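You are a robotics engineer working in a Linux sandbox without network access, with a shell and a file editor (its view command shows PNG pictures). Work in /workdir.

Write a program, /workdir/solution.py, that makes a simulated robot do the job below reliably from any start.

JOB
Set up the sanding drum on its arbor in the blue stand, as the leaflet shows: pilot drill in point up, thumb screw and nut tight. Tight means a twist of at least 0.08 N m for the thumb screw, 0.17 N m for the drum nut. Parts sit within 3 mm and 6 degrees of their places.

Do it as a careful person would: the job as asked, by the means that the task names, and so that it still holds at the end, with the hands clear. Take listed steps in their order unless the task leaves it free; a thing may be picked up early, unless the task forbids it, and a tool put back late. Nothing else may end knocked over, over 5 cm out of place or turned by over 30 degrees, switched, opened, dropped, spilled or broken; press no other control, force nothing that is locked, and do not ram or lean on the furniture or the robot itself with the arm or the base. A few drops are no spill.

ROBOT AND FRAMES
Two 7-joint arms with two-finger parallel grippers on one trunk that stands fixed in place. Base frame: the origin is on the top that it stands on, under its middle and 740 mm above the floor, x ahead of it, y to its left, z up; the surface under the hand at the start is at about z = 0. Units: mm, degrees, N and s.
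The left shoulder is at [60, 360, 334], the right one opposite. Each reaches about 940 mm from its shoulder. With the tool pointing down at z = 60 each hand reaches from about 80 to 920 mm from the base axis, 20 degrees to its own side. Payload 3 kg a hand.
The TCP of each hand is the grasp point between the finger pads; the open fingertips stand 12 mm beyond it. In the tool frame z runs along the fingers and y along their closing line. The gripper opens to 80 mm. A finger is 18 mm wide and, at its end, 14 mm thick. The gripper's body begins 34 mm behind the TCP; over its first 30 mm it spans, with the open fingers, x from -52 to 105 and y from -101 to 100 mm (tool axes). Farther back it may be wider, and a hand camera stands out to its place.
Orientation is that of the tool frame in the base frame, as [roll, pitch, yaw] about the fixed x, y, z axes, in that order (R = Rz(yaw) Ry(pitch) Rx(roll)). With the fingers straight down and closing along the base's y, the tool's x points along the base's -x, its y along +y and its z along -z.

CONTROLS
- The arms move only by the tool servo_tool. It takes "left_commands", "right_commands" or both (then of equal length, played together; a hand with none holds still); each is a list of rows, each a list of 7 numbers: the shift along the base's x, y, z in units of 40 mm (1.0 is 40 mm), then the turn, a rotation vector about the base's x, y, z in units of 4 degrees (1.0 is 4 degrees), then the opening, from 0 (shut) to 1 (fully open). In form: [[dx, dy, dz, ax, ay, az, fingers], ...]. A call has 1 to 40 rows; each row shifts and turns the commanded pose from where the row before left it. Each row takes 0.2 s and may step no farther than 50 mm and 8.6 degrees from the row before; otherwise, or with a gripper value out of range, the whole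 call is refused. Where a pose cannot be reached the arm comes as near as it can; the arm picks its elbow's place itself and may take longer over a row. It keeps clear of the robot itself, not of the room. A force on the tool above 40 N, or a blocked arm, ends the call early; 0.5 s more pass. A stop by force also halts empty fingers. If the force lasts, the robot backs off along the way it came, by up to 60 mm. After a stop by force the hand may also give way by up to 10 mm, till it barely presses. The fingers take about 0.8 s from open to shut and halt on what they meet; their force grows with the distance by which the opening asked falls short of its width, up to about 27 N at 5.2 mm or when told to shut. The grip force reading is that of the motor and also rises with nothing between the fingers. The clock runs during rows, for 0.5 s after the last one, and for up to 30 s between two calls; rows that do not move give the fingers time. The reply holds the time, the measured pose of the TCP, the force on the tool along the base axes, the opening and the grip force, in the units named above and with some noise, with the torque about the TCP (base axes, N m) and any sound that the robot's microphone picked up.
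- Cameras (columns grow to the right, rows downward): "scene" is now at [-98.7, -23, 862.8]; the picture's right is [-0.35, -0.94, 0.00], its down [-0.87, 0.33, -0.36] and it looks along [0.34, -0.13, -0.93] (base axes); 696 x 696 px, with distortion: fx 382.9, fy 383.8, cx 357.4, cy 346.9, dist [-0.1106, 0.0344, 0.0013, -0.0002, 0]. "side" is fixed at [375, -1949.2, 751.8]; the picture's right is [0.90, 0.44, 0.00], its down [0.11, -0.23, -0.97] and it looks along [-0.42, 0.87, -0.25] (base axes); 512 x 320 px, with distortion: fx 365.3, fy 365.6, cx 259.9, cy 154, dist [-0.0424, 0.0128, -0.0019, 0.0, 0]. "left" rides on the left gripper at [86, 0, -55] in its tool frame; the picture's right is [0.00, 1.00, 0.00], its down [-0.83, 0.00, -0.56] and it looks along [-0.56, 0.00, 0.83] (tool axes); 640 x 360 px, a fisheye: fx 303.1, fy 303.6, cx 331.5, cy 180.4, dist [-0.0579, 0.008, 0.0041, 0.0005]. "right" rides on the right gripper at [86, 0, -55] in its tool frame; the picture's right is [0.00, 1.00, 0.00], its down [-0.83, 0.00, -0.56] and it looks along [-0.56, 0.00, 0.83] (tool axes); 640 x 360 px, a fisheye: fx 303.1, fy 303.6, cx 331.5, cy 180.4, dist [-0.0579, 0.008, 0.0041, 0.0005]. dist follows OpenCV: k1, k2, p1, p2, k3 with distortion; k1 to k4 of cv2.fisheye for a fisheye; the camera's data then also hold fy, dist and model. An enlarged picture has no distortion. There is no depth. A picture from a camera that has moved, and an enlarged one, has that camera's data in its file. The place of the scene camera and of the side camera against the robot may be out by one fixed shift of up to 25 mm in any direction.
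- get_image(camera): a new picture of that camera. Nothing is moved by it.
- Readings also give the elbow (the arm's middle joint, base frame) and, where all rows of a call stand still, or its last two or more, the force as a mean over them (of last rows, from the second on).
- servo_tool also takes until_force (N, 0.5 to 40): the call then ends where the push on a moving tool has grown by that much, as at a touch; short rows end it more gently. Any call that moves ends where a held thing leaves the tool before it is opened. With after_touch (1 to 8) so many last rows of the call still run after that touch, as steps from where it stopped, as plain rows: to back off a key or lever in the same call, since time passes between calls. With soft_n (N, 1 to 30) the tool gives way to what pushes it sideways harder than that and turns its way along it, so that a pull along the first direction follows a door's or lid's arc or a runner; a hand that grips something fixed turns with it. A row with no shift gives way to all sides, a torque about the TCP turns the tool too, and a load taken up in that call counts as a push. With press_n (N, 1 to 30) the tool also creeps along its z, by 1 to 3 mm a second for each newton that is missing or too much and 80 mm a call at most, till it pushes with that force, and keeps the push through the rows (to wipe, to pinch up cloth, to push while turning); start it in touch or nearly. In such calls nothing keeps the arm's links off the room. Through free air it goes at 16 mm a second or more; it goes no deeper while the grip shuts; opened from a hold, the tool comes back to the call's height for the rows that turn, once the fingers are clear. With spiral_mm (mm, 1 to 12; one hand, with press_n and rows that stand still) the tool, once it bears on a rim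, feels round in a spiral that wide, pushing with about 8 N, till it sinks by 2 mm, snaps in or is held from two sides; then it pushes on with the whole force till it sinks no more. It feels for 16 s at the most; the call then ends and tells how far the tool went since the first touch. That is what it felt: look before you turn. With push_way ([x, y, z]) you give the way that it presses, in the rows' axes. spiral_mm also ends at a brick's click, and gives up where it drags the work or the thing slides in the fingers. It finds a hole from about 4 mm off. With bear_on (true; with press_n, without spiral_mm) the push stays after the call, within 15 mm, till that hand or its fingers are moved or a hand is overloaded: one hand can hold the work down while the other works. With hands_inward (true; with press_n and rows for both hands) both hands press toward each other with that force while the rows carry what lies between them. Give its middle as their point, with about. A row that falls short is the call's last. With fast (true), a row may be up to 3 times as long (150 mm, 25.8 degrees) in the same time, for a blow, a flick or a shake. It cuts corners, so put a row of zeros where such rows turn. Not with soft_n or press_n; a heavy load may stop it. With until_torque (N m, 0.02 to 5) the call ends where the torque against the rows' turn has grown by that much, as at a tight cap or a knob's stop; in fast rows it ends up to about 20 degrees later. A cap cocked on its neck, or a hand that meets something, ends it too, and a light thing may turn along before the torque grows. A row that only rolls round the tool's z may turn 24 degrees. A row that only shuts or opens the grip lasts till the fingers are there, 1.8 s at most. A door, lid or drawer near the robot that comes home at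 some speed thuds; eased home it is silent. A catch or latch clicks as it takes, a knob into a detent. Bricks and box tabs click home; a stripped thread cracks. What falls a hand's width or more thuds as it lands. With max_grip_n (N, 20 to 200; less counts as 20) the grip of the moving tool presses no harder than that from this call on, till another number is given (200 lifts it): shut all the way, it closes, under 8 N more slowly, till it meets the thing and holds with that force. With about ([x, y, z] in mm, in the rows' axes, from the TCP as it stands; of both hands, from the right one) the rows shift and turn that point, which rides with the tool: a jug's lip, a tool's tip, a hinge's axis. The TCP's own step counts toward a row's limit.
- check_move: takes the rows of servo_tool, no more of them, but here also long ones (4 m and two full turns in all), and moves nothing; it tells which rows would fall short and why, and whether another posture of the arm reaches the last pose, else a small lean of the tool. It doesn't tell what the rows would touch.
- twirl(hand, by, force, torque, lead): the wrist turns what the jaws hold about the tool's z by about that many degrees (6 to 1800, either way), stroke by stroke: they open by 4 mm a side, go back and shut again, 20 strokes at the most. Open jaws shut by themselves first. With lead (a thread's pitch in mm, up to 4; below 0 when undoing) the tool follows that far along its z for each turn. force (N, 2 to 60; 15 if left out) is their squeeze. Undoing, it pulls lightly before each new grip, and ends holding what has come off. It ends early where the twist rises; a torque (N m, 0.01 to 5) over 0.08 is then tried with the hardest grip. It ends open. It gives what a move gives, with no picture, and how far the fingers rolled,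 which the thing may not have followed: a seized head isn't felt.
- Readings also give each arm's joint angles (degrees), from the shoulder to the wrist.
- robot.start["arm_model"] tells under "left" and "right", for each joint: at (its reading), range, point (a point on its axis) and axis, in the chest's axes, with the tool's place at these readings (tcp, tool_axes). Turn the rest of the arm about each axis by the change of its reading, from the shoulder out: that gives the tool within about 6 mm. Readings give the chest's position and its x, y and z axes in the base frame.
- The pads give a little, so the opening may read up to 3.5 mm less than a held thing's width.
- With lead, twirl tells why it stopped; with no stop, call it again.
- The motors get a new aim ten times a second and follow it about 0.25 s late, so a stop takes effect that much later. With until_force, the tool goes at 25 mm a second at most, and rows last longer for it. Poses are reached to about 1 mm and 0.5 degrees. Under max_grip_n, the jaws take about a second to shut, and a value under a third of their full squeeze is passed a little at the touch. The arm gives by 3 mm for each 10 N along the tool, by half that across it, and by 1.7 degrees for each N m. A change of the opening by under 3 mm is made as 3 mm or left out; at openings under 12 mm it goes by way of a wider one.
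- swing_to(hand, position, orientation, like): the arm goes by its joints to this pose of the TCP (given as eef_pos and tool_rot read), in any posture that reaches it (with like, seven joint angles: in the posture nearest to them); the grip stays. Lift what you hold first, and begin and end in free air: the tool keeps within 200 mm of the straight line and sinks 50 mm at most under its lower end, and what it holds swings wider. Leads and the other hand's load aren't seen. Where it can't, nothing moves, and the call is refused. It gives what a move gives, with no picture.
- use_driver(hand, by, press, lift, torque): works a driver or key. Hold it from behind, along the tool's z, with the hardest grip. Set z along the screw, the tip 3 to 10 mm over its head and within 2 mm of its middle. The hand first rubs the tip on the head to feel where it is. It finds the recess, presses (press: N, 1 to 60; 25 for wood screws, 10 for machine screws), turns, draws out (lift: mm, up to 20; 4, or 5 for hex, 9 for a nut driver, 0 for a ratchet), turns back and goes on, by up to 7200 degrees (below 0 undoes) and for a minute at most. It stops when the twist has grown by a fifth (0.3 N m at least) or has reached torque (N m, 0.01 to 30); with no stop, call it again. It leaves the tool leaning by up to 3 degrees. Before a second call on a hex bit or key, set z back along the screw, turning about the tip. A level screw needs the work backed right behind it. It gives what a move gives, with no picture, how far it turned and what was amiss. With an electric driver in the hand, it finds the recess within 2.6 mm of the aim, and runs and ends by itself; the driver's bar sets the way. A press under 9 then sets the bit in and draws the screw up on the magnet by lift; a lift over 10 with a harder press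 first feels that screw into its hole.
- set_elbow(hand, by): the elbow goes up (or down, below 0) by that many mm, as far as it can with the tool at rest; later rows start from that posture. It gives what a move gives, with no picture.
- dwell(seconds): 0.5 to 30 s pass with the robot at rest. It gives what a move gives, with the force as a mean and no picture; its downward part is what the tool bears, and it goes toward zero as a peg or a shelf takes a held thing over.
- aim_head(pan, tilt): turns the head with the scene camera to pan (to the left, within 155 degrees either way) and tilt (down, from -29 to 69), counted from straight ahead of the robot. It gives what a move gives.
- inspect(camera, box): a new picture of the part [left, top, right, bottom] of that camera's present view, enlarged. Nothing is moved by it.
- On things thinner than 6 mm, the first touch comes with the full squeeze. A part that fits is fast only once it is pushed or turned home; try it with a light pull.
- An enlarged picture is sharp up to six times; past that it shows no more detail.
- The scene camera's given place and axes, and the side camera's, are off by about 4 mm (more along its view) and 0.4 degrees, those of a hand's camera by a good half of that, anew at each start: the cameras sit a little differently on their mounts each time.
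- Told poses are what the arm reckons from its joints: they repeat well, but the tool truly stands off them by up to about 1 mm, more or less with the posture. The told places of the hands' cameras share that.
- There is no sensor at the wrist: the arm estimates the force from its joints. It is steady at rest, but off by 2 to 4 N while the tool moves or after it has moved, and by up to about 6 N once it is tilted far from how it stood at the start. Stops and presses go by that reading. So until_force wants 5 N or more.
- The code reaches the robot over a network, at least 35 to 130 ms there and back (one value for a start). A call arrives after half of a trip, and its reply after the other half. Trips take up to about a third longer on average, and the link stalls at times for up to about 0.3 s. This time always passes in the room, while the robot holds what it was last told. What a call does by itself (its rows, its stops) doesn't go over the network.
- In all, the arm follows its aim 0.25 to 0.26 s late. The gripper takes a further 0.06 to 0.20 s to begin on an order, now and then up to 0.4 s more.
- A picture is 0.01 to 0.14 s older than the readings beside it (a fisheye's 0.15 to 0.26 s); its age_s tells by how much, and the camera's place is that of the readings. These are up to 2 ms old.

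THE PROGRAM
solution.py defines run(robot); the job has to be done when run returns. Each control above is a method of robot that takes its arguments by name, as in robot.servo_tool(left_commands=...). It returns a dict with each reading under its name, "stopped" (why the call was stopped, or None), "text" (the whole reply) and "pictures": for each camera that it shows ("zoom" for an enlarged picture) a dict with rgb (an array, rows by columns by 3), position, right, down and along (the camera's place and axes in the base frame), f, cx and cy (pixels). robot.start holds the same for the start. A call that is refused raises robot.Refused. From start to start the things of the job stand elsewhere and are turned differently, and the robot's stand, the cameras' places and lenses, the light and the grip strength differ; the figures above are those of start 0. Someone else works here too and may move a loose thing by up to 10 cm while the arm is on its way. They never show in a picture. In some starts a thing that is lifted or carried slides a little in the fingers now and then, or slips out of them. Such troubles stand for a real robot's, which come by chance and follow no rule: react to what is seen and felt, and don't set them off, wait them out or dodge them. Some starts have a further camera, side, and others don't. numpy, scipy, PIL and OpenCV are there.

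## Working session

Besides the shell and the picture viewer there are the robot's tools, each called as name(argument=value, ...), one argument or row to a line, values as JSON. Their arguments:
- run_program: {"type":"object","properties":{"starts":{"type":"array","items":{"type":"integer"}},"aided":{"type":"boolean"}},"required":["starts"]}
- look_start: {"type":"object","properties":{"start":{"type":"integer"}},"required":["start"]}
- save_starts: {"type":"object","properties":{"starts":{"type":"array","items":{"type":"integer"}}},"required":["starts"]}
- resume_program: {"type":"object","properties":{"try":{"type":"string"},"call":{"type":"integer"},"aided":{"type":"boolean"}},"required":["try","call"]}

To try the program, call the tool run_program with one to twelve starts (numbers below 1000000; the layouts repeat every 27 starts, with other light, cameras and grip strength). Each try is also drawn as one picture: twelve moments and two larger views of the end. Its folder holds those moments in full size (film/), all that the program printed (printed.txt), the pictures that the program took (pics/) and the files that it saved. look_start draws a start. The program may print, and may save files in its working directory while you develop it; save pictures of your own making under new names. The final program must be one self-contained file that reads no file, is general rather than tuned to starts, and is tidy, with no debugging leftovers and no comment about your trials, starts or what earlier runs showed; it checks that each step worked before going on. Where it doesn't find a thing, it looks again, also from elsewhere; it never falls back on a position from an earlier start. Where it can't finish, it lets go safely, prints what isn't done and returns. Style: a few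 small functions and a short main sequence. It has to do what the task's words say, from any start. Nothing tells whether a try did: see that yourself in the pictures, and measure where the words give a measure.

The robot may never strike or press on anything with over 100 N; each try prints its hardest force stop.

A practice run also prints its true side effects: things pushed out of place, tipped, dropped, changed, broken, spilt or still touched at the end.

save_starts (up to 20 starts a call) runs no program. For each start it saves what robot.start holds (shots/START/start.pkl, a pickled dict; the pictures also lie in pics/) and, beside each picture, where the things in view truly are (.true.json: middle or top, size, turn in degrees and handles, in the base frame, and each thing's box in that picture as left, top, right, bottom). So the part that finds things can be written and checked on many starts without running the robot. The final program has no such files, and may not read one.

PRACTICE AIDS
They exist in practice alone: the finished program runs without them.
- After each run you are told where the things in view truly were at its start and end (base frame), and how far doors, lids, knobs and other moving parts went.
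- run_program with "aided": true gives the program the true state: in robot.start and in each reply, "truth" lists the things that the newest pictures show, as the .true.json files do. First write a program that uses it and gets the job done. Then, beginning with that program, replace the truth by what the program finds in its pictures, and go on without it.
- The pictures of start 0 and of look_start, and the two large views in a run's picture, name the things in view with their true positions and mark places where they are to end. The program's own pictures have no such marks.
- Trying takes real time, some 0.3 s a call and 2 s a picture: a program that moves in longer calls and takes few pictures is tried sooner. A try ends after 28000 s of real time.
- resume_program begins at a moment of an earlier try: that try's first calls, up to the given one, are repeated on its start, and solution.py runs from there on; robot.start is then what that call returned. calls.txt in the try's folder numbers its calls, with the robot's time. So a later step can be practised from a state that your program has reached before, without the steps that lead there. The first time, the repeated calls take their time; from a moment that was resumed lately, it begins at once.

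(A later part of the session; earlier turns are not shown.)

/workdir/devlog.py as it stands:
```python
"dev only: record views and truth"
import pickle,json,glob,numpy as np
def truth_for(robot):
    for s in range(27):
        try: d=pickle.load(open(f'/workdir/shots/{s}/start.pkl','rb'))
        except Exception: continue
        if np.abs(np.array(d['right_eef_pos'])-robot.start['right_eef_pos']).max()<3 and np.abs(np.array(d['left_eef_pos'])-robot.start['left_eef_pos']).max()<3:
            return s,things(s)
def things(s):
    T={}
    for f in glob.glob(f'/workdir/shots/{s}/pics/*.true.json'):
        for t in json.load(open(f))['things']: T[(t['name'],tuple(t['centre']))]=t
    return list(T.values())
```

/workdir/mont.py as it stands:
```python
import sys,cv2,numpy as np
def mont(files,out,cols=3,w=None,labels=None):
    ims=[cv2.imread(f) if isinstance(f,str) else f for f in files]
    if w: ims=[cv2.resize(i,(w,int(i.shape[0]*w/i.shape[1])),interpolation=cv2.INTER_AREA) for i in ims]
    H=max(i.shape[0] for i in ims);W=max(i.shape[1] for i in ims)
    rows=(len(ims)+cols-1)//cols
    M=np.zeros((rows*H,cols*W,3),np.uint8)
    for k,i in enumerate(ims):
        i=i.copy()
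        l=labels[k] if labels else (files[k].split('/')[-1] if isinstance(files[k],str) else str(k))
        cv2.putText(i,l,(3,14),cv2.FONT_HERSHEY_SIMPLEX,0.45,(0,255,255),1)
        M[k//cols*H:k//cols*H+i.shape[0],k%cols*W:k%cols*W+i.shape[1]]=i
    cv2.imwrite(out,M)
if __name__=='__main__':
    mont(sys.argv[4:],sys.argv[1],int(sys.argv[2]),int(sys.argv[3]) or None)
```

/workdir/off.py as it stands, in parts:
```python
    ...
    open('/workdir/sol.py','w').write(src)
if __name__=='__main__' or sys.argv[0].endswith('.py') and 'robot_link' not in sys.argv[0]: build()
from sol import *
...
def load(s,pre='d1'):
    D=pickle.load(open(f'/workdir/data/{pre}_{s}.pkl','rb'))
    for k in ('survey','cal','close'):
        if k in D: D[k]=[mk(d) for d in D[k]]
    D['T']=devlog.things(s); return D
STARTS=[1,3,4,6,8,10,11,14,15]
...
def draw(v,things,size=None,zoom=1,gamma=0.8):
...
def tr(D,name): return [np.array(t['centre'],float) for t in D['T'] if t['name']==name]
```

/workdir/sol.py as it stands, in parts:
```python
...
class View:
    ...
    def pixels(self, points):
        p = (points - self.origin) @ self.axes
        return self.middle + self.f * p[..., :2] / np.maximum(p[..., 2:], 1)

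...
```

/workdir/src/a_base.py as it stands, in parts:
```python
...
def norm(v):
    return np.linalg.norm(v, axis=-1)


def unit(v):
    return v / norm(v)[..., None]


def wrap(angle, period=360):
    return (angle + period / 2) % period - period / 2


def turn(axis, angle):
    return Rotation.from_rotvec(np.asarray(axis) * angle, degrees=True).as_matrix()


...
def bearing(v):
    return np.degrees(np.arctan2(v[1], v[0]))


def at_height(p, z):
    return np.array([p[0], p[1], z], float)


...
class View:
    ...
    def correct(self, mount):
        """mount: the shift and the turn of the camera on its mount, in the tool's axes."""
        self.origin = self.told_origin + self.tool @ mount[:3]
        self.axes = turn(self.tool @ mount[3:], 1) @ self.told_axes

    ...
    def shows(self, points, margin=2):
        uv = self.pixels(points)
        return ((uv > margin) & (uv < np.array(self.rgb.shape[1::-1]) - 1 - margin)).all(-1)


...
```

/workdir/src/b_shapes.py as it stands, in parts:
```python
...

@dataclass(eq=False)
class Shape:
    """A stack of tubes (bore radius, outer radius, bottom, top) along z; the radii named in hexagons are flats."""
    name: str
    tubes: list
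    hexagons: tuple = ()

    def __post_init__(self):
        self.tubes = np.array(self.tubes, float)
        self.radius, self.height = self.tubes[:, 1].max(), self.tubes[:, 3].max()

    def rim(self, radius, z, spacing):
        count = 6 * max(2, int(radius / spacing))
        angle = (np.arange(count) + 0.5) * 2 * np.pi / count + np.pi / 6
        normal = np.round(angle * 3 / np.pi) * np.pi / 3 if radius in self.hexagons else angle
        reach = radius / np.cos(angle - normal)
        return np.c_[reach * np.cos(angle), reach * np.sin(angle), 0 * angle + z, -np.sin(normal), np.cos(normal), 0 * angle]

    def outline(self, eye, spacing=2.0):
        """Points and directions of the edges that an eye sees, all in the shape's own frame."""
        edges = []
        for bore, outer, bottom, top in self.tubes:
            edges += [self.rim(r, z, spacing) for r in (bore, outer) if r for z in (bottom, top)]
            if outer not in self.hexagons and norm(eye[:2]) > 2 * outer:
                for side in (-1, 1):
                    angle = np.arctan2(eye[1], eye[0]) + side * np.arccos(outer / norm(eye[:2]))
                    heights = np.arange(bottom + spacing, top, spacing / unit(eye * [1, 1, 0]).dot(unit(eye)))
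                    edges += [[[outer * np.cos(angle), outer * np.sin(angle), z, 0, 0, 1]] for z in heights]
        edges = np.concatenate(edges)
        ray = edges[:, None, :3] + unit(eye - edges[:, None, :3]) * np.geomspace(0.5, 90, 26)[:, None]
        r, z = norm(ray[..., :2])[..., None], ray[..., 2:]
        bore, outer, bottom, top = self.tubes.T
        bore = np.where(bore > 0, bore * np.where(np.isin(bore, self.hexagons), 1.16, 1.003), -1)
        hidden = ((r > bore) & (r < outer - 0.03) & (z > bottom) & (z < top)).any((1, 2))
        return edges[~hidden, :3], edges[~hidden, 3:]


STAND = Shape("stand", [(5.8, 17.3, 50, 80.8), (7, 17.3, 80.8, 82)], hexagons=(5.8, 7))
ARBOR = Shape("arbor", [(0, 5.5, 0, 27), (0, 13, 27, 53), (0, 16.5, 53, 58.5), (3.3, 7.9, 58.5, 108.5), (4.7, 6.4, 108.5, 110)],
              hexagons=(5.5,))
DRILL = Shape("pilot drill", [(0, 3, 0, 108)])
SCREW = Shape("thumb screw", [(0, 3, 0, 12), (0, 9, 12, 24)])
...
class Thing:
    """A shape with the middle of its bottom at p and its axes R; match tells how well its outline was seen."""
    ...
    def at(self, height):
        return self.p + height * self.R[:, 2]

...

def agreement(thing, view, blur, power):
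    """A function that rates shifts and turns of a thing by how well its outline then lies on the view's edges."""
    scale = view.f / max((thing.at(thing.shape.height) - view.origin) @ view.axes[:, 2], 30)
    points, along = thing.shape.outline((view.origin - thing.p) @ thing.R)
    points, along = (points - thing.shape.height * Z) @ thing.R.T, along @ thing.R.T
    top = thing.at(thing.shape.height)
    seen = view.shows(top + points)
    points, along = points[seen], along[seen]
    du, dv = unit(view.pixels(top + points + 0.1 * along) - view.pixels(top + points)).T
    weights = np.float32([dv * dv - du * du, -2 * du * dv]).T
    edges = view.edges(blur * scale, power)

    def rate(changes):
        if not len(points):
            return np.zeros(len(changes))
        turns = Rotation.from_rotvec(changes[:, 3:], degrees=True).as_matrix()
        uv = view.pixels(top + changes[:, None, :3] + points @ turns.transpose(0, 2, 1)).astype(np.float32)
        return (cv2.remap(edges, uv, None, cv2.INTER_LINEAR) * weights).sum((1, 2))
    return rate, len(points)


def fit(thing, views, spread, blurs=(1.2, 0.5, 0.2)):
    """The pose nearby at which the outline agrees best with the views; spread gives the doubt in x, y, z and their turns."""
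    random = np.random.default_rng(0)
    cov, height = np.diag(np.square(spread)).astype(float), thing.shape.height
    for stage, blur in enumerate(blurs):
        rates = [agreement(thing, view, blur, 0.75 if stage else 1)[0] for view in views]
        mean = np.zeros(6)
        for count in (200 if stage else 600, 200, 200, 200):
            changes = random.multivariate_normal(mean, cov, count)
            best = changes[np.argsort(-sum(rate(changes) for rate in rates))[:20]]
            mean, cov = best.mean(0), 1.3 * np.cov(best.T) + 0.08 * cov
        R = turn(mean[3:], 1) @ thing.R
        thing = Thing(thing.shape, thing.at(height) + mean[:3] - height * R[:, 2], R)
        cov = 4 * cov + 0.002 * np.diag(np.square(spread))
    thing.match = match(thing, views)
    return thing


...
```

View /workdir/v/a.png

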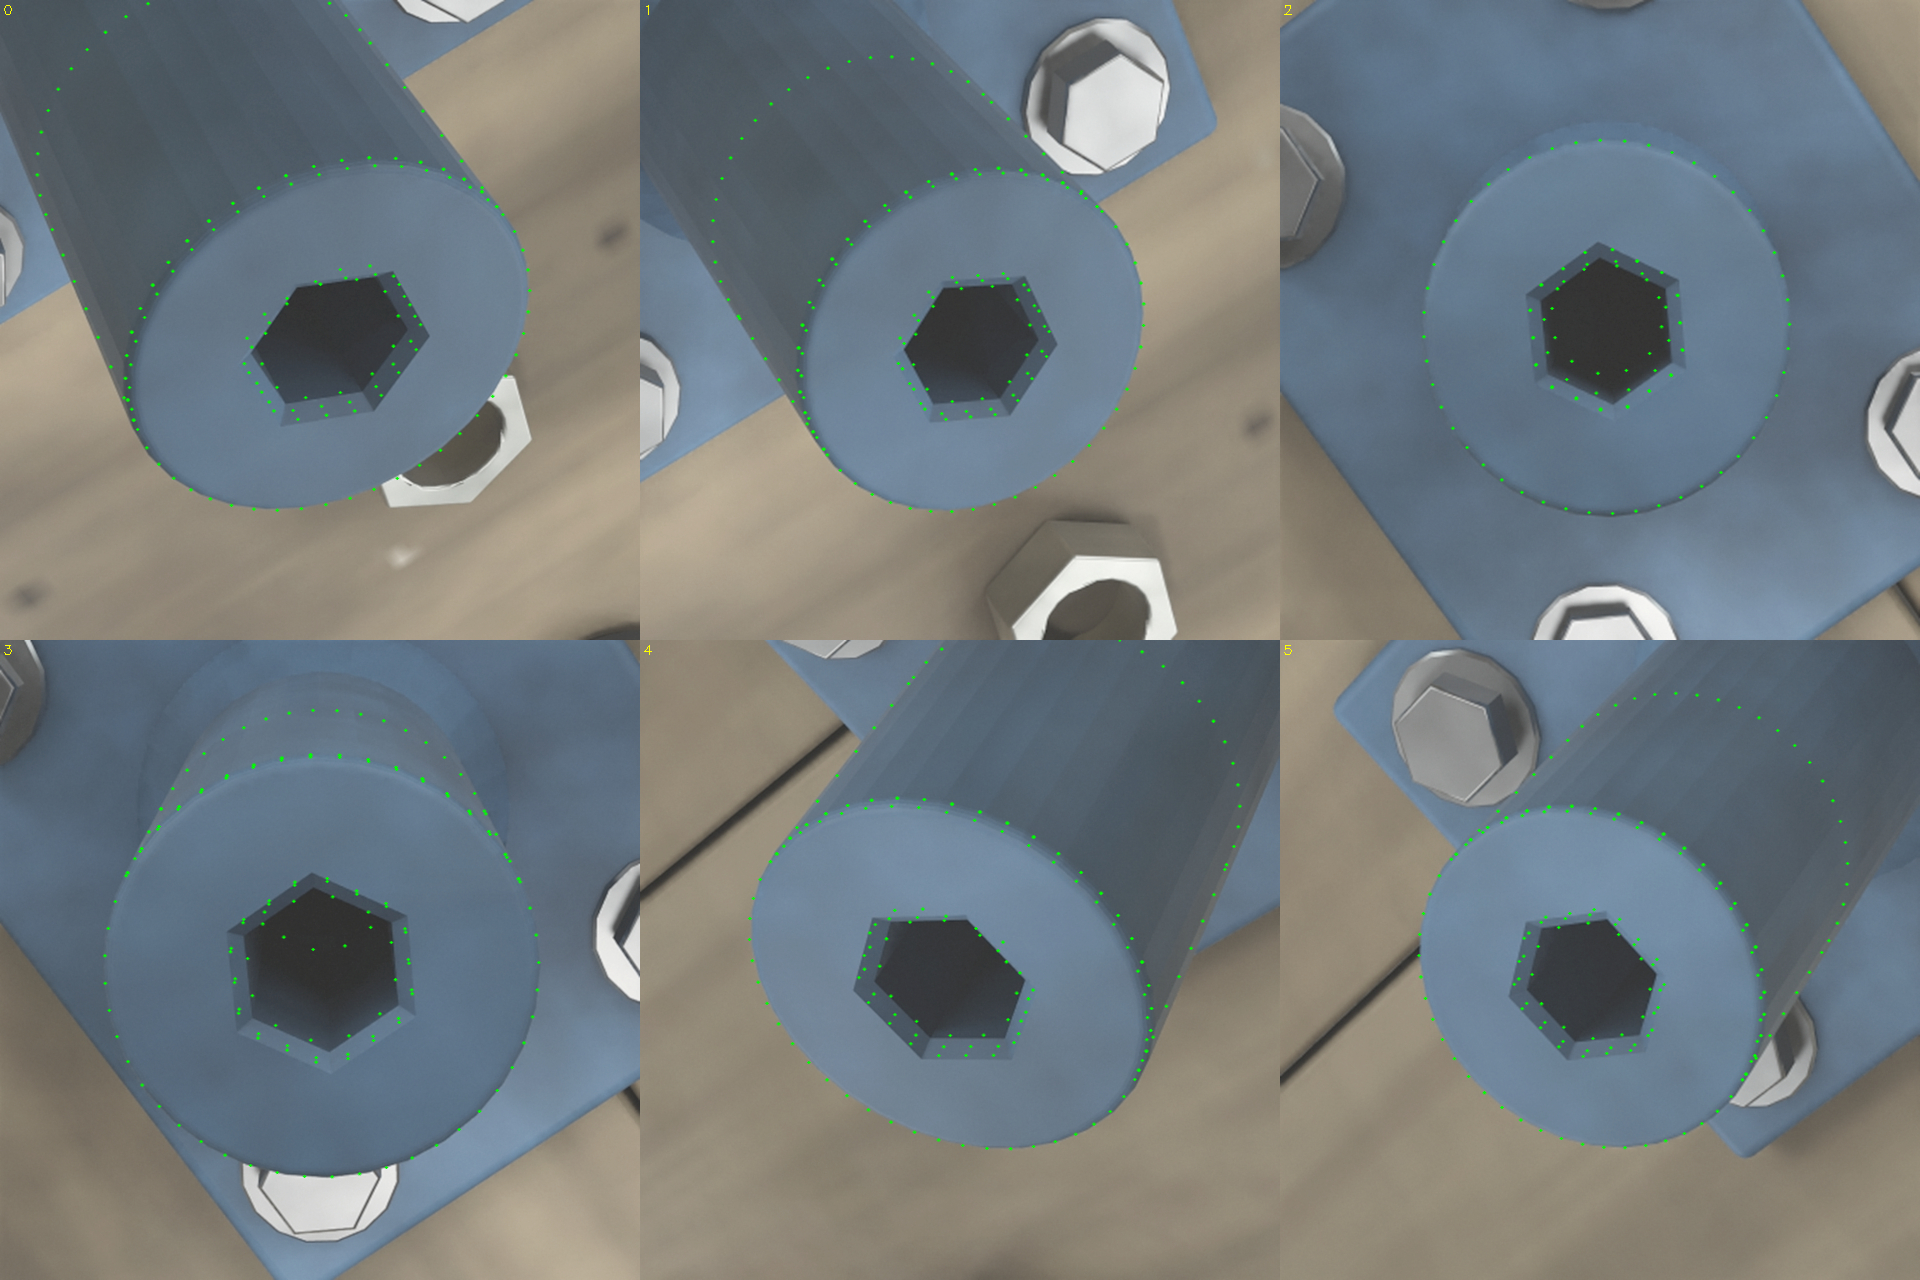

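```bash
cd /workdir; python3 - <<'EOF'
s=open('src/b_shapes.py').read()
a=s.index('@dataclass(eq=False)\nclass Shape'); b=s.index('@dataclass(eq=False)\nclass Thing')
s=s[:a]+'''class Shape:
    """A turned part: the corners (radius, height) of its outside and of its bore; radii named in flats are hexagons."""

    def __init__(self, name, outside, bore=(), flats=()):
        self.name, self.outside, self.bore, self.flats = name, np.array(outside, float), np.reshape(bore, (-1, 2)), flats
        self.radius, self.height = self.outside.max(0)

    def rim(self, radius, z):
        count = 6 * max(3, int(radius / 2))
        angle = (np.arange(count) + 0.5) * 2 * np.pi / count + np.pi / 6
        normal = np.round(angle * 3 / np.pi) * np.pi / 3 if radius in self.flats else angle
        reach = radius / np.cos(angle - normal)
        return np.c_[reach * np.cos(angle), reach * np.sin(angle), 0 * angle + z, -np.sin(normal), np.cos(normal), 0 * angle]

    def contains(self, points):
        r, z = norm(points[..., :2]), points[..., 2]
        across = r * np.cos(wrap(np.arctan2(points[..., 1], points[..., 0]), np.pi / 3))
        inside = (z > self.outside[0, 1]) & (z < self.height)
        for corners, sign in ((self.outside, 1), (self.bore, -1)):
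            if len(corners):
                wall = np.interp(z, corners[:, 1], corners[:, 0], left=-1)
                inside &= sign * (wall - (across if corners[-1, 0] in self.flats else r)) > 0.03
        return inside

    def outline(self, eye):
        """Points and directions of the edges that an eye sees, all in the shape's own frame."""
        edges = [self.rim(*corner) for corner in (*self.outside, *self.bore)]
        for (radius, bottom), (next_radius, top) in zip(self.outside, self.outside[1:]):
            if radius == next_radius and radius not in self.flats and norm(eye[:2]) > 2 * radius:
                for side in (-1, 1):
                    angle = np.arctan2(eye[1], eye[0]) + side * np.arccos(radius / norm(eye[:2]))
                    heights = np.arange(bottom + 1, top, 2 * norm(eye) / norm(eye[:2]))
                    edges += [[[radius * np.cos(angle), radius * np.sin(angle), z, 0, 0, 1]] for z in heights]
        edges = np.concatenate(edges)
        rays = edges[:, None, :3] + unit(eye - edges[:, None, :3]) * np.geomspace(0.4, 90, 26)[:, None]
        seen = ~self.contains(rays).any(1)
        return edges[seen, :3], edges[seen, 3:]


STAND = Shape("stand", [(18, 14), (18, 82)], [(5.9, 50), (5.9, 80.5), (7.4, 82)], flats=(5.9, 7.4))
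ARBOR = Shape("arbor", [(5.5, 27), (13, 27), (13, 53), (16.5, 53), (16.5, 58.5), (8, 58.5), (8, 108.5), (6.5, 110)],
              [(3.3, 34), (3.3, 108.5), (4.8, 110)])
DRILL = Shape("pilot drill", [(3, 30), (3, 108)])
SCREW = Shape("thumb screw", [(9, 12), (9, 24)])
WIDE_WASHER = Shape("wide washer", [(23.5, 0), (23.5, 3)], [(8.4, 0), (8.4, 3)])
RING = Shape("rubber ring", [(19, 1.5), (19, 10.5), (17.5, 12)], [(8.3, 1.5), (8.3, 10.5), (9.8, 12)])
SLEEVE = Shape("sanding sleeve", [(21.4, 0), (21.4, 36)], [(19.5, 0), (19.5, 36)])
BRASS_WASHER = Shape("brass washer", [(17, 0), (17, 3)], [(8.4, 0), (8.4, 3)])
NUT = Shape("drum nut", [(12, 0), (12, 11)], [(8.2, 0), (8.2, 11)], flats=(12,))


'''+s[b:]
s+='''

def camera_mount(views, stands):
    """The camera's error on its mount and the stand's place that explain where each view shows the stand."""
    rows = [np.diag([0.3, 0.3, 0.3, 3, 3, 3, 0, 0, 0])]
    values = [np.zeros(9)]
    for view, stand in zip(views, stands):
        top = stand.at(STAND.height)
        sight = unit(top - view.origin)
        weight = (np.eye(3) - 0.85 * np.outer(sight, sight)) / 0.15
        swing = np.radians(np.cross(view.tool.T, top - view.origin).T)
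        rows.append(weight @ np.c_[-view.tool, -swing, np.diag([1, 1, 0])])
        values.append(weight @ (top - STAND.height * Z))
    solution = np.linalg.lstsq(np.concatenate(rows), np.concatenate(values), rcond=None)[0]
    return solution[:6], solution[6:]
'''
open('src/b_shapes.py','w').write(s)
EOF
cat >> off.py <<'EOF'
def calib(D,verbose=False):
    S=tr(D,'pilot drill')[0]*[1,1,0]+[50,-195,0]
    for v in D['cal']: v.correct(np.zeros(6))
    ts=[fit(Thing(STAND,S,turn(Z,-90)),[v],[3,3,3,0,0,2]) for v in D['cal']]
    m,p=camera_mount(D['cal'],ts); res=[]
    for v,t in zip(D['cal'],ts):
        q=(t.at(82)-v.origin)@v.axes; v.correct(m); e=v.origin+v.axes@q-p-82*Z; s=unit(p+82*Z-v.origin)
        res.append((e@s,norm(e-(e@s)*s),t.match))
    for k in ('survey','close'):
        for v in D.get(k,[]): v.correct(m)
    D['mount']=m; D['stand']=p; res=np.array(res)
    if verbose: print(D['s'],m,(p-S)[:2],'range',res[:,0],'lat',res[:,1].max().round(2),'m',res[:,2].min().round(2))
EOF
cat > /tmp/t2.py <<'EOF'
import sys; sys.path.insert(0,'/workdir')
from off import *
M=[]
for s in STARTS:
    D=load(s); calib(D,True); M.append(D['mount'])
print(np.mean(M,0),np.std(M,0))
EOF
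python3 /tmp/t2.py
```

```text
1 [ 6.84 -3.6  -4.55 -0.18 -2.07  0.08] [-1.12 -0.63] range [-2.73  3.3   4.21 -2.51 -2.06  4.08] lat 0.41 m 0.53
3 [12.48  1.86 -6.12  0.05 -1.66 -0.03] [-0.72  0.08] range [-1.91  3.48  3.05 -2.42 -1.08  3.28] lat 0.43 m 0.53
4 [11.74  0.12 -5.37  0.02 -1.68  0.01] [-0.77 -0.16] range [-1.94  3.87  2.61 -2.09 -2.08  4.02] lat 0.33 m 0.58
6 [ 9.08 -1.58 -6.07  0.13 -1.75  0.03] [-1.2  -0.31] range [-2.51  3.18  3.74 -2.36 -1.78  3.89] lat 0.44 m 0.5
8 [11.58  1.53 -3.6  -0.19 -1.93 -0.01] [-0.33 -0.34] range [-1.91  3.3   3.84 -2.3  -2.04  3.88] lat 0.48 m 0.46
10 [ 7.13  0.68  0.59  0.22 -1.67  0.01] [-1.1  -1.45] range [-2.61  4.2   4.43 -2.57 -2.81  3.36] lat 0.53 m 0.54
11 [13.07  1.61 -3.64  0.23 -1.51 -0.01] [-1.14  0.19] range [-2.2   3.37  3.88 -2.29 -1.96  3.43] lat 0.36 m 0.37
14 [12.89  0.29 -6.01 -0.17 -1.36  0.02] [-0.49 -1.41] range [-2.26  3.56  4.48 -2.56 -2.72  3.76] lat 0.36 m 0.52
15 [ 9.   -0.67 -4.03 -0.25 -1.83  0.02] [-0.89 -1.38] range [-2.8   3.04  4.71 -2.6  -2.07  3.83] lat 0.41 m 0.58
[10.42  0.03 -4.31 -0.02 -1.72  0.01] [2.31 1.66 1.99 0.17 0.2  0.03]
```

```bash
cd /workdir; cat > /tmp/t3.py <<'EOF'
import sys; sys.path.insert(0,'/workdir')
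from off import *
import sol
# scan: response of a single rim over (radius, z) with things held at their fitted pose
def scan(items,rs,zs,flat=False,side=None):
    out=np.zeros((len(zs),len(rs)))
    for t,v in items:
        E=v.edges(0.8,1)
        for i,z in enumerate(zs):
            for j,r in enumerate(rs):
                sh=Shape('x',[(r,z)],flats=(r,) if flat else ()); e=sh.rim(r,z); P=t.p+e[:,:3]@t.R.T; T=e[:,3:]@t.R.T
                uv=v.pixels(P); du,dv=unit(v.pixels(P+.1*T)-uv).T
                out[i,j]+=(cv2.remap(E,uv[None].astype(np.float32),None,1)[0]*np.c_[dv*dv-du*du,-2*du*dv]).sum(1).mean()
    return out/len(items)
def peaks(o,rs,zs,n=4):
    m=(o==maximum_filter(o,5)); idx=np.argwhere(m); idx=idx[np.argsort(-o[m])][:n]
    return [(float(rs[j].round(2)),float(zs[i].round(2)),float(o[i,j].round(2))) for i,j in idx]
if __name__=='__main__':
    Ds=[load(s) for s in STARTS[:6]]
    for R,a,b in ((16.5,5.6,7.0),(17,5.75,7.25)):
        sh=Shape('stand',[(R,14),(R,82)],[(a,50),(a,80.5),(b,82)],flats=(a,b))
        sol.STAND.__dict__.update(sh.__dict__); items=[]
        for D in Ds:
            calib(D,True); items+=[(Thing(STAND,D['stand'],turn(Z,-90)),v) for v in D['cal']]
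        zs=np.arange(79,83.1,.2)
        rs=np.arange(15.5,18.5,.1); print(peaks(scan(items,rs,zs),rs,zs))
        rs=np.arange(5,8,.1); print(peaks(scan(items,rs,zs,True),rs,zs))
EOF
cp /tmp/t3.py scan.py; python3 /tmp/t3.py
```

```text
1 [-6.55 -3.2   5.04 -0.14  0.09  0.06] [-1.1  -0.56] range [ 0.05 -1.6  -0.29  0.32  0.75 -0.44] lat 0.17 m 0.54
3 [-1.05  1.57  3.24 -0.    0.46 -0.02] [-0.71  0.1 ] range [ 0.39 -1.88 -0.06  0.39  1.56 -1.75] lat 0.16 m 0.53
4 [-1.75  0.11  3.88  0.01  0.48  0.01] [-0.76 -0.15] range [ 0.57 -1.43 -0.16  0.45  0.26 -1.04] lat 0.17 m 0.6
6 [-4.11 -1.31  3.53  0.19  0.34  0.02] [-1.17 -0.31] range [-0.09 -1.62 -0.52  0.52  1.42 -1.08] lat 0.2 m 0.51
8 [-2.13  1.26  5.63 -0.24  0.29 -0.  ] [-0.25 -0.32] range [ 0.71 -1.74 -0.23  0.13  0.78 -0.82] lat 0.3 m 0.47
10 [-5.86  0.62  9.76  0.23  0.46  0.  ] [-1.05 -1.38] range [ 0.31 -0.74 -0.56  0.01  0.38 -1.41] lat 0.23 m 0.55
[(16.6, 81.6, 0.75)]
[(5.7, 81.0, 0.88), (6.8, 82.4, 0.65), (6.9, 79.4, 0.24)]
1 [-2.14 -3.34  1.81 -0.16 -0.66  0.07] [-1.09 -0.57] range [-0.91 -0.16  1.56 -0.55 -0.29  1.27] lat 0.21 m 0.53
3 [ 3.47  1.66  0.04  0.01 -0.28 -0.02] [-0.7   0.11] range [-0.35  0.2   1.53 -0.62  0.45 -0.32] lat 0.2 m 0.53
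4 [ 2.94  0.09  0.61  0.   -0.3   0.01] [-0.76 -0.15] range [-0.31  0.18  1.8  -0.63 -0.71  0.68] lat 0.17 m 0.6
6 [ 0.29 -1.41  0.33  0.16 -0.4   0.02] [-1.17 -0.32] range [-0.85 -0.46  1.36 -0.42  0.46  0.69] lat 0.21 m 0.51
8 [ 2.54  1.32  2.42 -0.23 -0.5  -0.01] [-0.28 -0.31] range [-0.04 -0.03  1.74 -0.85 -0.48  0.84] lat 0.3 m 0.47
10 [-1.53  0.65  6.69  0.23 -0.28  0.01] [-1.06 -1.39] range [-0.61  0.88  1.3  -0.86 -0.65  0.24] lat 0.29 m 0.55
[(17.1, 81.8, 0.75)]
[(5.8, 81.2, 0.88), (7.0, 82.6, 0.66), (7.1, 79.8, 0.23)]
```

```bash
cd /workdir; sed -i 's/(np.eye(3) - 0.85 \* np.outer/(np.eye(3) - 0.99 * np.outer/' src/b_shapes.py
sed -i 's/^STAND = .*/STAND = Shape("stand", [(16.8, 14), (16.8, 81.7)], [(5.75, 50), (5.75, 80.7), (7, 82)], flats=(5.75, 7))/' src/b_shapes.py
cat > /tmp/t4.py <<'EOF'
import sys; sys.path.insert(0,'/workdir')
from off import *
from scan import *
Ds=[load(s) for s in STARTS]
for D in Ds: calib(D,True)
M=[D['mount'] for D in Ds]; print(np.mean(M,0),np.std(M,0))
items=[(Thing(STAND,D['stand'],turn(Z,-90)),v) for D in Ds[:5] for v in D['cal']]
zs=np.arange(79,83.1,.1)
rs=np.arange(15.5,18.5,.1); print(peaks(scan(items,rs,zs),rs,zs))
rs=np.arange(5,8,.1); print(peaks(scan(items,rs,zs,True),rs,zs))
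for sh in (BRASS_WASHER,WIDE_WASHER,RING,NUT,SLEEVE,SCREW,ARBOR):
    out=[]
    for D in Ds:
        for t in D['T']:
            if t['name']!=sh.name or t['tilt']: continue
            P=np.array(t['centre'],float); vs=[v for v in D['close'] if norm(v.P-P)<1]
            p=at_height(P,t['foot_top_z'][0])
            f=fit(Thing(sh,p,turn(Z,t['yaw']+30*(sh is NUT))),vs,[2,2,2,0,0,20*(sh is NUT)]); out.append([*(f.p-p),f.match])
    out=np.array(out); print(sh.name,np.median(out,0),out.std(0),out[:,2])
EOF
python3 /tmp/t4.py
```

```text
1 [-4.04 -3.28  3.49 -0.15 -0.35  0.07] [-1.15 -0.63] range [-0.43 -0.83  0.91 -0.16  0.09  0.32] lat 0.18 m 0.56
3 [ 1.42  1.59  1.71  0.    0.05 -0.02] [-0.79  0.1 ] range [ 0.09 -0.72  0.85 -0.1   0.8  -1.18] lat 0.18 m 0.56
4 [0.93 0.09 2.26 0.   0.02 0.01] [-0.81 -0.21] range [-0.23 -0.92  0.91 -0.17 -0.4   0.1 ] lat 0.14 m 0.63
6 [-1.42 -1.42  1.77  0.16 -0.11  0.02] [-1.26 -0.31] range [-0.82 -1.24  0.61 -0.28 -0.07 -0.3 ] lat 0.19 m 0.54
8 [ 0.05  1.26  4.47 -0.24 -0.1  -0.01] [-0.33 -0.39] range [ 0.98 -0.29  1.43  0.28  0.74  0.48] lat 0.27 m 0.49
10 [-1.81  0.63  7.17  0.22 -0.25  0.01] [-1.1  -1.46] range [-2.23 -1.67 -0.91 -2.29 -2.42 -2.32] lat 0.26 m 0.57
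11 [ 3.03  1.52  3.33  0.23  0.05 -0.  ] [-1.19  0.17] range [-1.41 -1.73 -0.68 -1.26 -1.16 -2.03] lat 0.32 m 0.38
14 [ 2.75  0.18  1.26 -0.21  0.19  0.01] [-0.54 -1.4 ] range [-1.16 -1.63 -0.19 -1.22 -1.82 -1.22] lat 0.21 m 0.54
15 [-1.38 -0.8   3.77 -0.3  -0.23  0.01] [-0.93 -1.36] range [-1.   -1.27  0.52 -0.75 -0.32 -0.33] lat 0.12 m 0.61
[-0.05 -0.03  3.25 -0.03 -0.08  0.01] [2.19 1.5  1.72 0.19 0.16 0.02]
[(16.8, 81.6, 0.75), (18.1, 81.7, 0.03)]
[(5.7, 80.9, 0.89), (6.9, 82.3, 0.66), (5.8, 83.0, 0.27), (7.0, 79.4, 0.24)]
brass washer [-0.2  -0.05 -4.09  0.9 ] [0.37 0.46 0.4  0.07] [-4.5  -3.5  -3.89 -3.85 -4.29 -4.65]
wide washer [ 0.27 -0.15 -4.01  0.72] [0.29 0.59 0.5  0.1 ] [-4.58 -3.81 -4.66 -4.69 -3.23 -4.01 -3.93]
rubber ring [-0.56 -0.43 -3.15  0.54] [0.62 0.77 0.4  0.1 ] [-3.44 -2.83 -3.54 -3.21 -3.78 -3.51 -3.75 -2.35 -3.24 -2.5  -2.64 -2.84 -2.74 -2.82 -3.56 -2.7  -2.99 -3.15 -3.1  -2.87 -3.23 -2.44 -2.9  -3.47 -3.23 -3.66 -3.18]
drum nut [-0.09 -0.38 -3.03  0.41] [0.56 0.98 0.33 0.03] [-3.05 -3.5  -2.96 -3.24 -3.03 -2.51 -2.64 -2.54 -3.25]
sanding sleeve [-0.35 -0.54 -3.54  0.76] [0.52 0.9  0.44 0.03] [-3.69 -2.52 -3.58 -3.63 -3.54 -2.49 -3.59 -3.27 -3.41]
thumb screw [-0.23 -0.18 -3.72  0.77] [0.43 0.54 0.28 0.06] [-3.69 -3.24 -3.72 -4.07 -3.47 -4.09 -3.48 -3.84 -4.02]
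numpy/_core/fromnumeric.py:3860: RuntimeWarning: Mean of empty slice.
  return _methods._mean(a, axis=axis, dtype=dtype,
numpy/_core/_methods.py:144: RuntimeWarning: invalid value encountered in scalar divide
  ret = ret.dtype.type(ret / rcount)
numpy/_core/_methods.py:222: RuntimeWarning: Degrees of freedom <= 0 for slice
  ret = _var(a, axis=axis, dtype=dtype, out=out, ddof=ddof,
numpy/_core/_methods.py:180: RuntimeWarning: invalid value encountered in divide
  arrmean = um.true_divide(arrmean, div, out=arrmean,
numpy/_core/_methods.py:214: RuntimeWarning: invalid value encountered in scalar divide
  ret = ret.dtype.type(ret / rcount)
Traceback (most recent call last):
  File "/tmp/t4.py", line 19, in <module>
    out=np.array(out); print(sh.name,np.median(out,0),out.std(0),out[:,2])
                                                                 ~~~^^^^^
IndexError: too many indices for array: array is 1-dimensional, but 2 were indexed
```

```bash
cd /workdir; sed -i 's/^STAND = .*/STAND = Shape("stand", [(17, 14), (17, 84.6), (16.6, 85)], [(5.8, 50), (5.8, 83.6), (7.1, 85)], flats=(5.8, 7.1))/; s/Shape("arbor"/Shape("sanding arbor"/' src/b_shapes.py; sed -i 's/at(82)/at(85)/; s/82\*Z/85*Z/g' off.py
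cat > /tmp/t4.py <<'EOF'
import sys; sys.path.insert(0,'/workdir')
from off import *
from scan import *
Ds=[load(s) for s in STARTS]
for D in Ds: calib(D,True)
M=[D['mount'] for D in Ds]; print(np.mean(M,0),np.std(M,0))
items=[(Thing(STAND,D['stand'],turn(Z,-90)),v) for D in Ds[:5] for v in D['cal']]
zs=np.arange(82,86.1,.1)
rs=np.arange(15.5,18.5,.1); print(peaks(scan(items,rs,zs),rs,zs))
rs=np.arange(5,8,.1); print(peaks(scan(items,rs,zs,True),rs,zs))
for sh in (BRASS_WASHER,WIDE_WASHER,RING,NUT,SLEEVE,SCREW,ARBOR):
    out=[]; items=[]
    for D in Ds:
        for t in D['T']:
            if t['name']!=sh.name or t['tilt']: continue
            P=np.array(t['centre'],float); vs=[v for v in D['close'] if norm(v.P-P)<1]
            p=at_height(P,t['foot_top_z'][0])
            f=fit(Thing(sh,p,turn(Z,t['yaw']+30*(sh is NUT))),vs,[2,2,2,0,0,20*(sh is NUT)]); out.append([*(f.p-p),f.match])
            if len(items)<12: items+=[(f,v) for v in vs]
            if sh is NUT: print(round(wrap(bearing(f.R[:,0])-t['yaw'],60)),end=' ')
    out=np.array(out); print(sh.name,np.median(out,0),out.std(0))
    for r,z in (*sh.outside,*sh.bore):
        rs=np.arange(r-.9,r+.9,.1); zs=np.arange(z-(4 if sh is ARBOR else 1),z+(4.1 if sh is ARBOR else 1.1),.2); print('   ',r,z,peaks(scan(items,rs,zs,r in sh.flats),rs,zs,2))
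EOF
python3 /tmp/t4.py
```

```text
1 [-4.34 -3.28  0.55 -0.15 -0.3   0.06] [-0.44  0.18] range [1.14 1.7  2.39 1.27 1.47 1.98] lat 0.16 m 0.54
3 [ 1.11  1.56 -1.17 -0.01  0.1  -0.02] [0.28 0.19] range [2.03 1.53 2.42 1.69 2.41 1.55] lat 0.17 m 0.54
4 [ 0.62  0.11 -0.72  0.02  0.07  0.01] [-0.08  0.61] range [1.39 1.72 2.31 1.22 0.95 1.43] lat 0.17 m 0.6
6 [-1.75 -1.39 -1.09  0.17 -0.06  0.03] [-0.17 -0.21] range [1.06 1.33 2.04 1.35 1.47 1.53] lat 0.2 m 0.53
8 [-0.3   1.29  1.58 -0.23 -0.05 -0.  ] [0.46 0.37] range [2.41 1.94 2.91 1.62 2.3  2.31] lat 0.29 m 0.48
10 [-2.07  0.6   4.23  0.21 -0.21  0.01] [-0.47 -0.56] range [-0.77  0.22  0.37 -0.79 -1.11 -0.54] lat 0.25 m 0.54
11 [ 2.78  1.5   0.37  0.21  0.09 -0.  ] [-0.11  0.05] range [0.23 0.28 0.85 0.26 0.44 0.11] lat 0.32 m 0.36
14 [ 2.48  0.22 -1.75 -0.19  0.24  0.01] [ 0.18 -0.59] range [ 0.46  0.92  1.17  0.07 -0.54  0.63] lat 0.23 m 0.51
15 [-1.72 -0.79  0.86 -0.3  -0.17  0.01] [-0.06 -0.69] range [0.68 0.65 1.88 0.75 1.05 1.38] lat 0.11 m 0.58
[-0.35 -0.02  0.32 -0.03 -0.03  0.01] [2.2  1.5  1.72 0.18 0.16 0.02]
[(16.8, 84.5, 0.75)]
[(5.7, 83.9, 0.89), (6.9, 85.2, 0.66), (5.8, 86.0, 0.27), (7.0, 82.3, 0.24)]
brass washer [-0.16 -0.01 -0.99  0.9 ] [0.36 0.47 0.39 0.07]
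    17.0 0.0 [(17.4, 1.0, 0.72)]
    17.0 3.0 [(17.1, 2.6, 0.96), (16.5, 4.0, 0.87)]
    8.4 0.0 [(8.2, 1.0, 0.82)]
    8.4 3.0 [(8.3, 2.4, 0.95), (9.0, 4.0, 0.84)]
wide washer [ 0.29  0.12 -1.01  0.71] [0.34 0.58 0.54 0.1 ]
    23.5 0.0 [(24.1, 1.0, 0.49), (23.2, 1.0, 0.46)]
    23.5 3.0 [(23.4, 2.8, 0.76), (22.9, 4.0, 0.75)]
    8.4 0.0 [(8.0, 1.0, 0.57), (8.7, 1.0, 0.5)]
    8.4 3.0 [(8.5, 2.8, 0.77), (8.9, 4.0, 0.73)]
rubber ring [-0.16 -0.35 -0.09  0.53] [0.44 0.52 0.42 0.1 ]
    19.0 1.5 [(18.9, 2.3, 0.44)]
    19.0 10.5 [(18.8, 10.5, 0.78)]
    17.5 12.0 [(18.3, 11.8, 0.5), (17.2, 12.4, 0.42)]
    8.3 1.5 [(8.1, 2.5, 0.34), (9.2, 2.5, 0.09)]
    8.3 10.5 [(8.3, 10.5, 0.69)]
    9.8 12.0 [(9.9, 12.2, 0.48), (8.9, 12.4, 0.2)]
28 26 26 -30 29 30 -28 -29 28 drum nut [ 0.09 -0.58  0.07  0.41] [0.47 0.77 0.3  0.03]
    12.0 0.0 [(12.9, -1.0, 0.21), (11.1, 1.0, 0.21)]
    12.0 11.0 [(12.0, 10.6, 0.22), (12.4, 12.0, 0.22)]
    8.2 0.0 [(8.2, 0.6, 0.49)]
    8.2 11.0 [(8.3, 10.8, 0.93)]
sanding sleeve [ 0.09 -0.22 -0.45  0.77] [0.27 0.51 0.43 0.03]
    21.4 0.0 [(21.6, 1.0, 0.46)]
    21.4 36.0 [(21.5, 35.8, 0.89), (20.5, 35.0, 0.39)]
    19.5 0.0 [(19.3, 1.0, 0.34), (20.3, -1.0, 0.31)]
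    19.5 36.0 [(19.3, 35.8, 0.95)]
thumb screw [ 0.01  0.18 -0.57  0.76] [0.21 0.49 0.28 0.06]
    9.0 12.0 [(8.6, 13.0, 0.44)]
    9.0 24.0 [(8.9, 24.0, 0.88), (8.3, 24.2, 0.85)]
sanding arbor [-0.22 -0.11  0.13  0.67] [0.36 0.59 0.28 0.04]
    5.5 27.0 [(5.6, 24.8, 0.12)]
    13.0 27.0 [(12.9, 30.6, 0.29)]
    13.0 53.0 [(13.9, 49.6, 0.15), (13.0, 56.2, -0.01)]
    16.5 53.0 [(16.4, 57.0, 0.66)]
    16.5 58.5 [(16.5, 58.3, 0.72)]
    8.0 58.5 [(8.0, 60.3, 0.24)]
    8.0 108.5 [(7.9, 108.3, 0.84), (7.1, 110.9, 0.55)]
    6.5 110.0 [(6.6, 110.0, 0.81), (5.7, 112.6, 0.58)]
    3.3 34.0 [(2.7, 32.0, 0.03), (4.1, 38.0, -0.0)]
    3.3 108.5 [(3.4, 108.1, 0.86), (4.1, 111.3, 0.35)]
    4.8 110.0 [(4.7, 110.0, 0.74), (3.9, 107.4, 0.68)]
```

```bash
cd /workdir; python3 - <<'EOF'
s=open('src/b_shapes.py').read()
a=s.index('def agreement'); b=s.index('def fit(')
s=s[:a]+'''def agreement(thing, view, blur, power):
    """A function that rates shifts and turns of a thing by how well its outline then lies on the view's edges."""
    top = thing.at(thing.shape.height)
    edges = view.edges(blur * view.f / max((top - view.origin) @ view.axes[:, 2], 30), power)
    points, along = thing.shape.outline((view.origin - thing.p) @ thing.R)
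    points, along = (points - thing.shape.height * Z) @ thing.R.T, along @ thing.R.T
    seen = view.shows(top + points)
    pairs = np.concatenate([points[seen], points[seen] + 0.1 * along[seen]])

    def rate(changes):
        if not seen.any():
            return np.zeros(len(changes))
        turns = Rotation.from_rotvec(changes[:, 3:], degrees=True).as_matrix()
        uv, ahead = np.split(view.pixels(top + changes[:, None, :3] + pairs @ turns.transpose(0, 2, 1)), 2, 1)
        du, dv = np.moveaxis(ahead - uv, -1, 0)
        cos, sin = np.moveaxis(cv2.remap(edges, uv.astype(np.float32), None, cv2.INTER_LINEAR), -1, 0)
        return ((cos * (dv * dv - du * du) - 2 * sin * du * dv) / (du * du + dv * dv + 1e-12)).sum(1)
    return rate, seen.sum()


'''+s[b:]
a=s.index('STAND = Shape'); b=s.index('@dataclass(eq=False)\nclass Thing')
s=s[:a]+'''STAND = Shape("stand", [(16.8, 14), (16.8, 84.6), (16.4, 85)], [(5.7, 50), (5.7, 83.8), (6.9, 85)], flats=(5.7, 6.9))
ARBOR = Shape("sanding arbor", [(13, 30), (13, 55), (16.5, 55), (16.5, 58.3), (8, 58.5), (8, 108.4), (6.5, 110)],
              [(3.3, 34), (3.3, 108.4), (4.8, 110)])
DRILL = Shape("pilot drill", [(3, 30), (3, 108)])
SCREW = Shape("thumb screw", [(9, 12.5), (9, 23.3), (8.3, 24)])
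WIDE_WASHER = Shape("wide washer", [(23.5, 0), (23.5, 3)], [(8.4, 0), (8.4, 3)])
RING = Shape("rubber ring", [(19, 1.5), (19, 10.5), (17.5, 12)], [(8.3, 1.5), (8.3, 10.5), (9.8, 12)])
SLEEVE = Shape("sanding sleeve", [(21.5, 0), (21.5, 36)], [(19.3, 0), (19.3, 36)])
BRASS_WASHER = Shape("brass washer", [(17, 0), (17, 3)], [(8.4, 0), (8.4, 3)])
NUT = Shape("drum nut", [(12, 0), (12, 11)], [(8.2, 0), (8.2, 11)], flats=(12,))


'''+s[b:]
open('src/b_shapes.py','w').write(s)
EOF
cat > /tmp/t5.py <<'EOF'
import sys; sys.path.insert(0,'/workdir')
from off import *
ims=[]
for s,sh in ((1,BRASS_WASHER),(15,BRASS_WASHER),(6,WIDE_WASHER)):
    D=load(s); calib(D,True)
    P=tr(D,sh.name)[0]; vs=[v for v in D['close'] if norm(v.P-P)<1]
    f=fit(Thing(sh,at_height(P,0)),vs,[2,2,0,0,0,0]); ims.append(draw(vs[0],[f],640,1.9 if sh is BRASS_WASHER else 1.6))
    P=tr(D,'drum nut')[0]; vs=[v for v in D['close'] if norm(v.P-P)<1]
    f=fit(Thing(NUT,at_height(P,0)),vs,[2,2,2,0,0,20]); print(f.p-at_height(P,0),wrap(bearing(f.R[:,0])-[t['yaw'] for t in D['T'] if t['name']=='drum nut'][0],60),f.match)
mont(ims,'/workdir/v/a.png',3)
EOF
python3 /tmp/t5.py
```

```text
1 [-4.55 -3.28  0.67 -0.15 -0.27  0.06] [-0.44  0.18] range [-0.52 -0.92 -0.5  -0.44 -0.24 -0.63] lat 0.15 m 0.54
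[ 0.54  0.68 -0.39] 18.042060009471555 0.44265851156890723
15 [-1.9  -0.8   0.96 -0.3  -0.14  0.01] [-0.05 -0.69] range [-1.01 -2.07 -0.95 -0.86 -0.68 -1.25] lat 0.11 m 0.58
[ 0.64 -0.87 -0.99] 0.49945760634291503 0.7747483016480629
6 [-1.91 -1.4  -1.03  0.17 -0.03  0.03] [-0.15 -0.22] range [-0.74 -1.48 -0.87 -0.42 -0.53 -1.19] lat 0.19 m 0.53
[-0.01 -0.89 -0.28] 0.3448916166722569 0.7180295844842577
```

View /workdir/v/a.png

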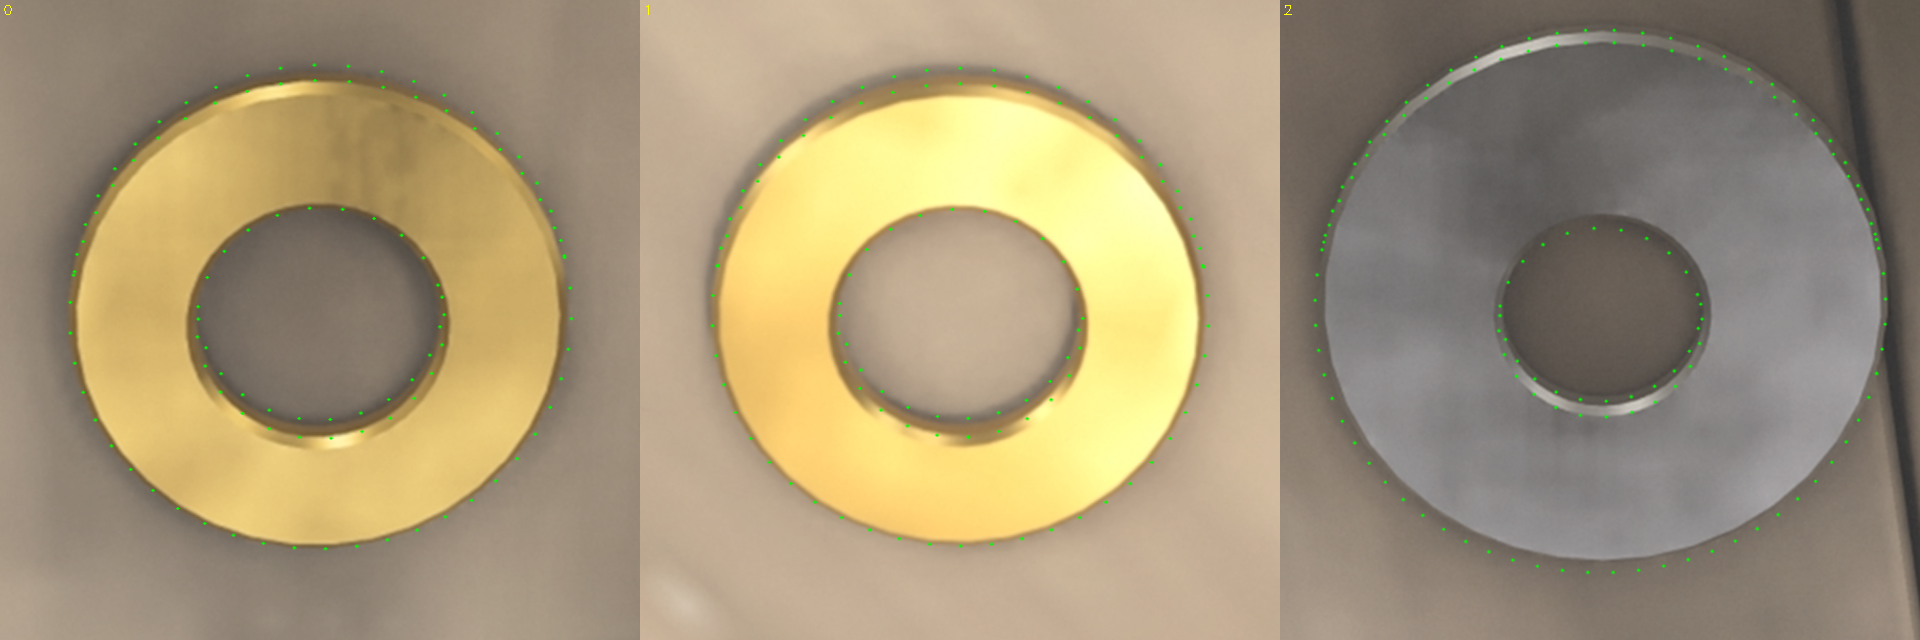

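```bash
cd /workdir; cat > /tmp/t6.py <<'EOF'
import sys; sys.path.insert(0,'/workdir')
from off import *
Ds=[load(s) for s in STARTS]
for D in Ds: calib(D)
def test(sh,n=7):
    out=[]
    for D in Ds:
        for t in D['T']:
            if t['name']!=sh.name or t['tilt'] or len(out)>=n: continue
            P=np.array(t['centre'],float); vs=[v for v in D['close'] if norm(v.P-P)<1]
            p=at_height(P,t['foot_top_z'][0])
            f=fit(Thing(sh,p,turn(Z,t['yaw'])),vs,[1,1,1,0,0,0]); g=[fit(f,[v],[1,1,1,0,0,0],(.5,.2)).p[2]-f.p[2] for v in vs]; out.append([f.p[2]-p[2],np.mean(g),f.match])
    out=np.array(out); return f'dz {out[:,0].mean():.2f}+-{out[:,0].std():.2f} single {out[:,1].mean():.2f}+-{out[:,1].std():.2f} match {out[:,2].mean():.3f}'
for name,R in (('brass washer',17),('wide washer',23.5)):
    for c,r in ((.5,8.3),(.6,8.3),(.75,8.3),(.6,8.2)):
        print(name,c,r,test(Shape(name,[(R,c),(R,3-c),(R-c,3)],[(r,c),(r,3-c),(r+c,3)])))
for c,r in ((0.01,8.2),(.3,8.2),(.3,8.0)): print('nut',c,r,test(Shape('drum nut',[(12,c),(12,11-c)],[(r,c),(r,11-c),(r+c,11)],flats=(12,))))
for sh in (RING,SLEEVE,SCREW,ARBOR): print(sh.name,test(sh))
EOF
python3 /tmp/t6.py
```

```text
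brass washer 0.5 8.3 dz -0.09+-0.33 single -0.42+-0.77 match 0.868
brass washer 0.6 8.3 dz 0.04+-0.33 single -0.14+-0.75 match 0.870
brass washer 0.75 8.3 dz 0.17+-0.33 single 0.27+-0.73 match 0.855
brass washer 0.6 8.2 dz 0.09+-0.32 single 0.02+-0.74 match 0.865
wide washer 0.5 8.3 dz -0.40+-0.29 single -1.23+-0.53 match 0.710
wide washer 0.6 8.3 dz -0.19+-0.30 single -0.92+-0.59 match 0.719
wide washer 0.75 8.3 dz 0.02+-0.30 single -0.51+-0.69 match 0.711
wide washer 0.6 8.2 dz -0.19+-0.31 single -0.84+-0.57 match 0.709
nut 0.01 8.2 dz -0.09+-0.32 single -1.24+-0.51 match 0.750
nut 0.3 8.2 dz -0.02+-0.30 single -2.25+-0.45 match 0.760
nut 0.3 8.0 dz 0.05+-0.29 single -1.16+-0.45 match 0.718
rubber ring dz -0.44+-0.34 single -2.44+-0.51 match 0.506
sanding sleeve dz -0.38+-0.50 single -0.12+-0.74 match 0.760
thumb screw dz 0.15+-0.40 single -3.43+-1.53 match 0.771
sanding arbor dz 0.23+-0.29 single -0.90+-0.50 match 0.682
```

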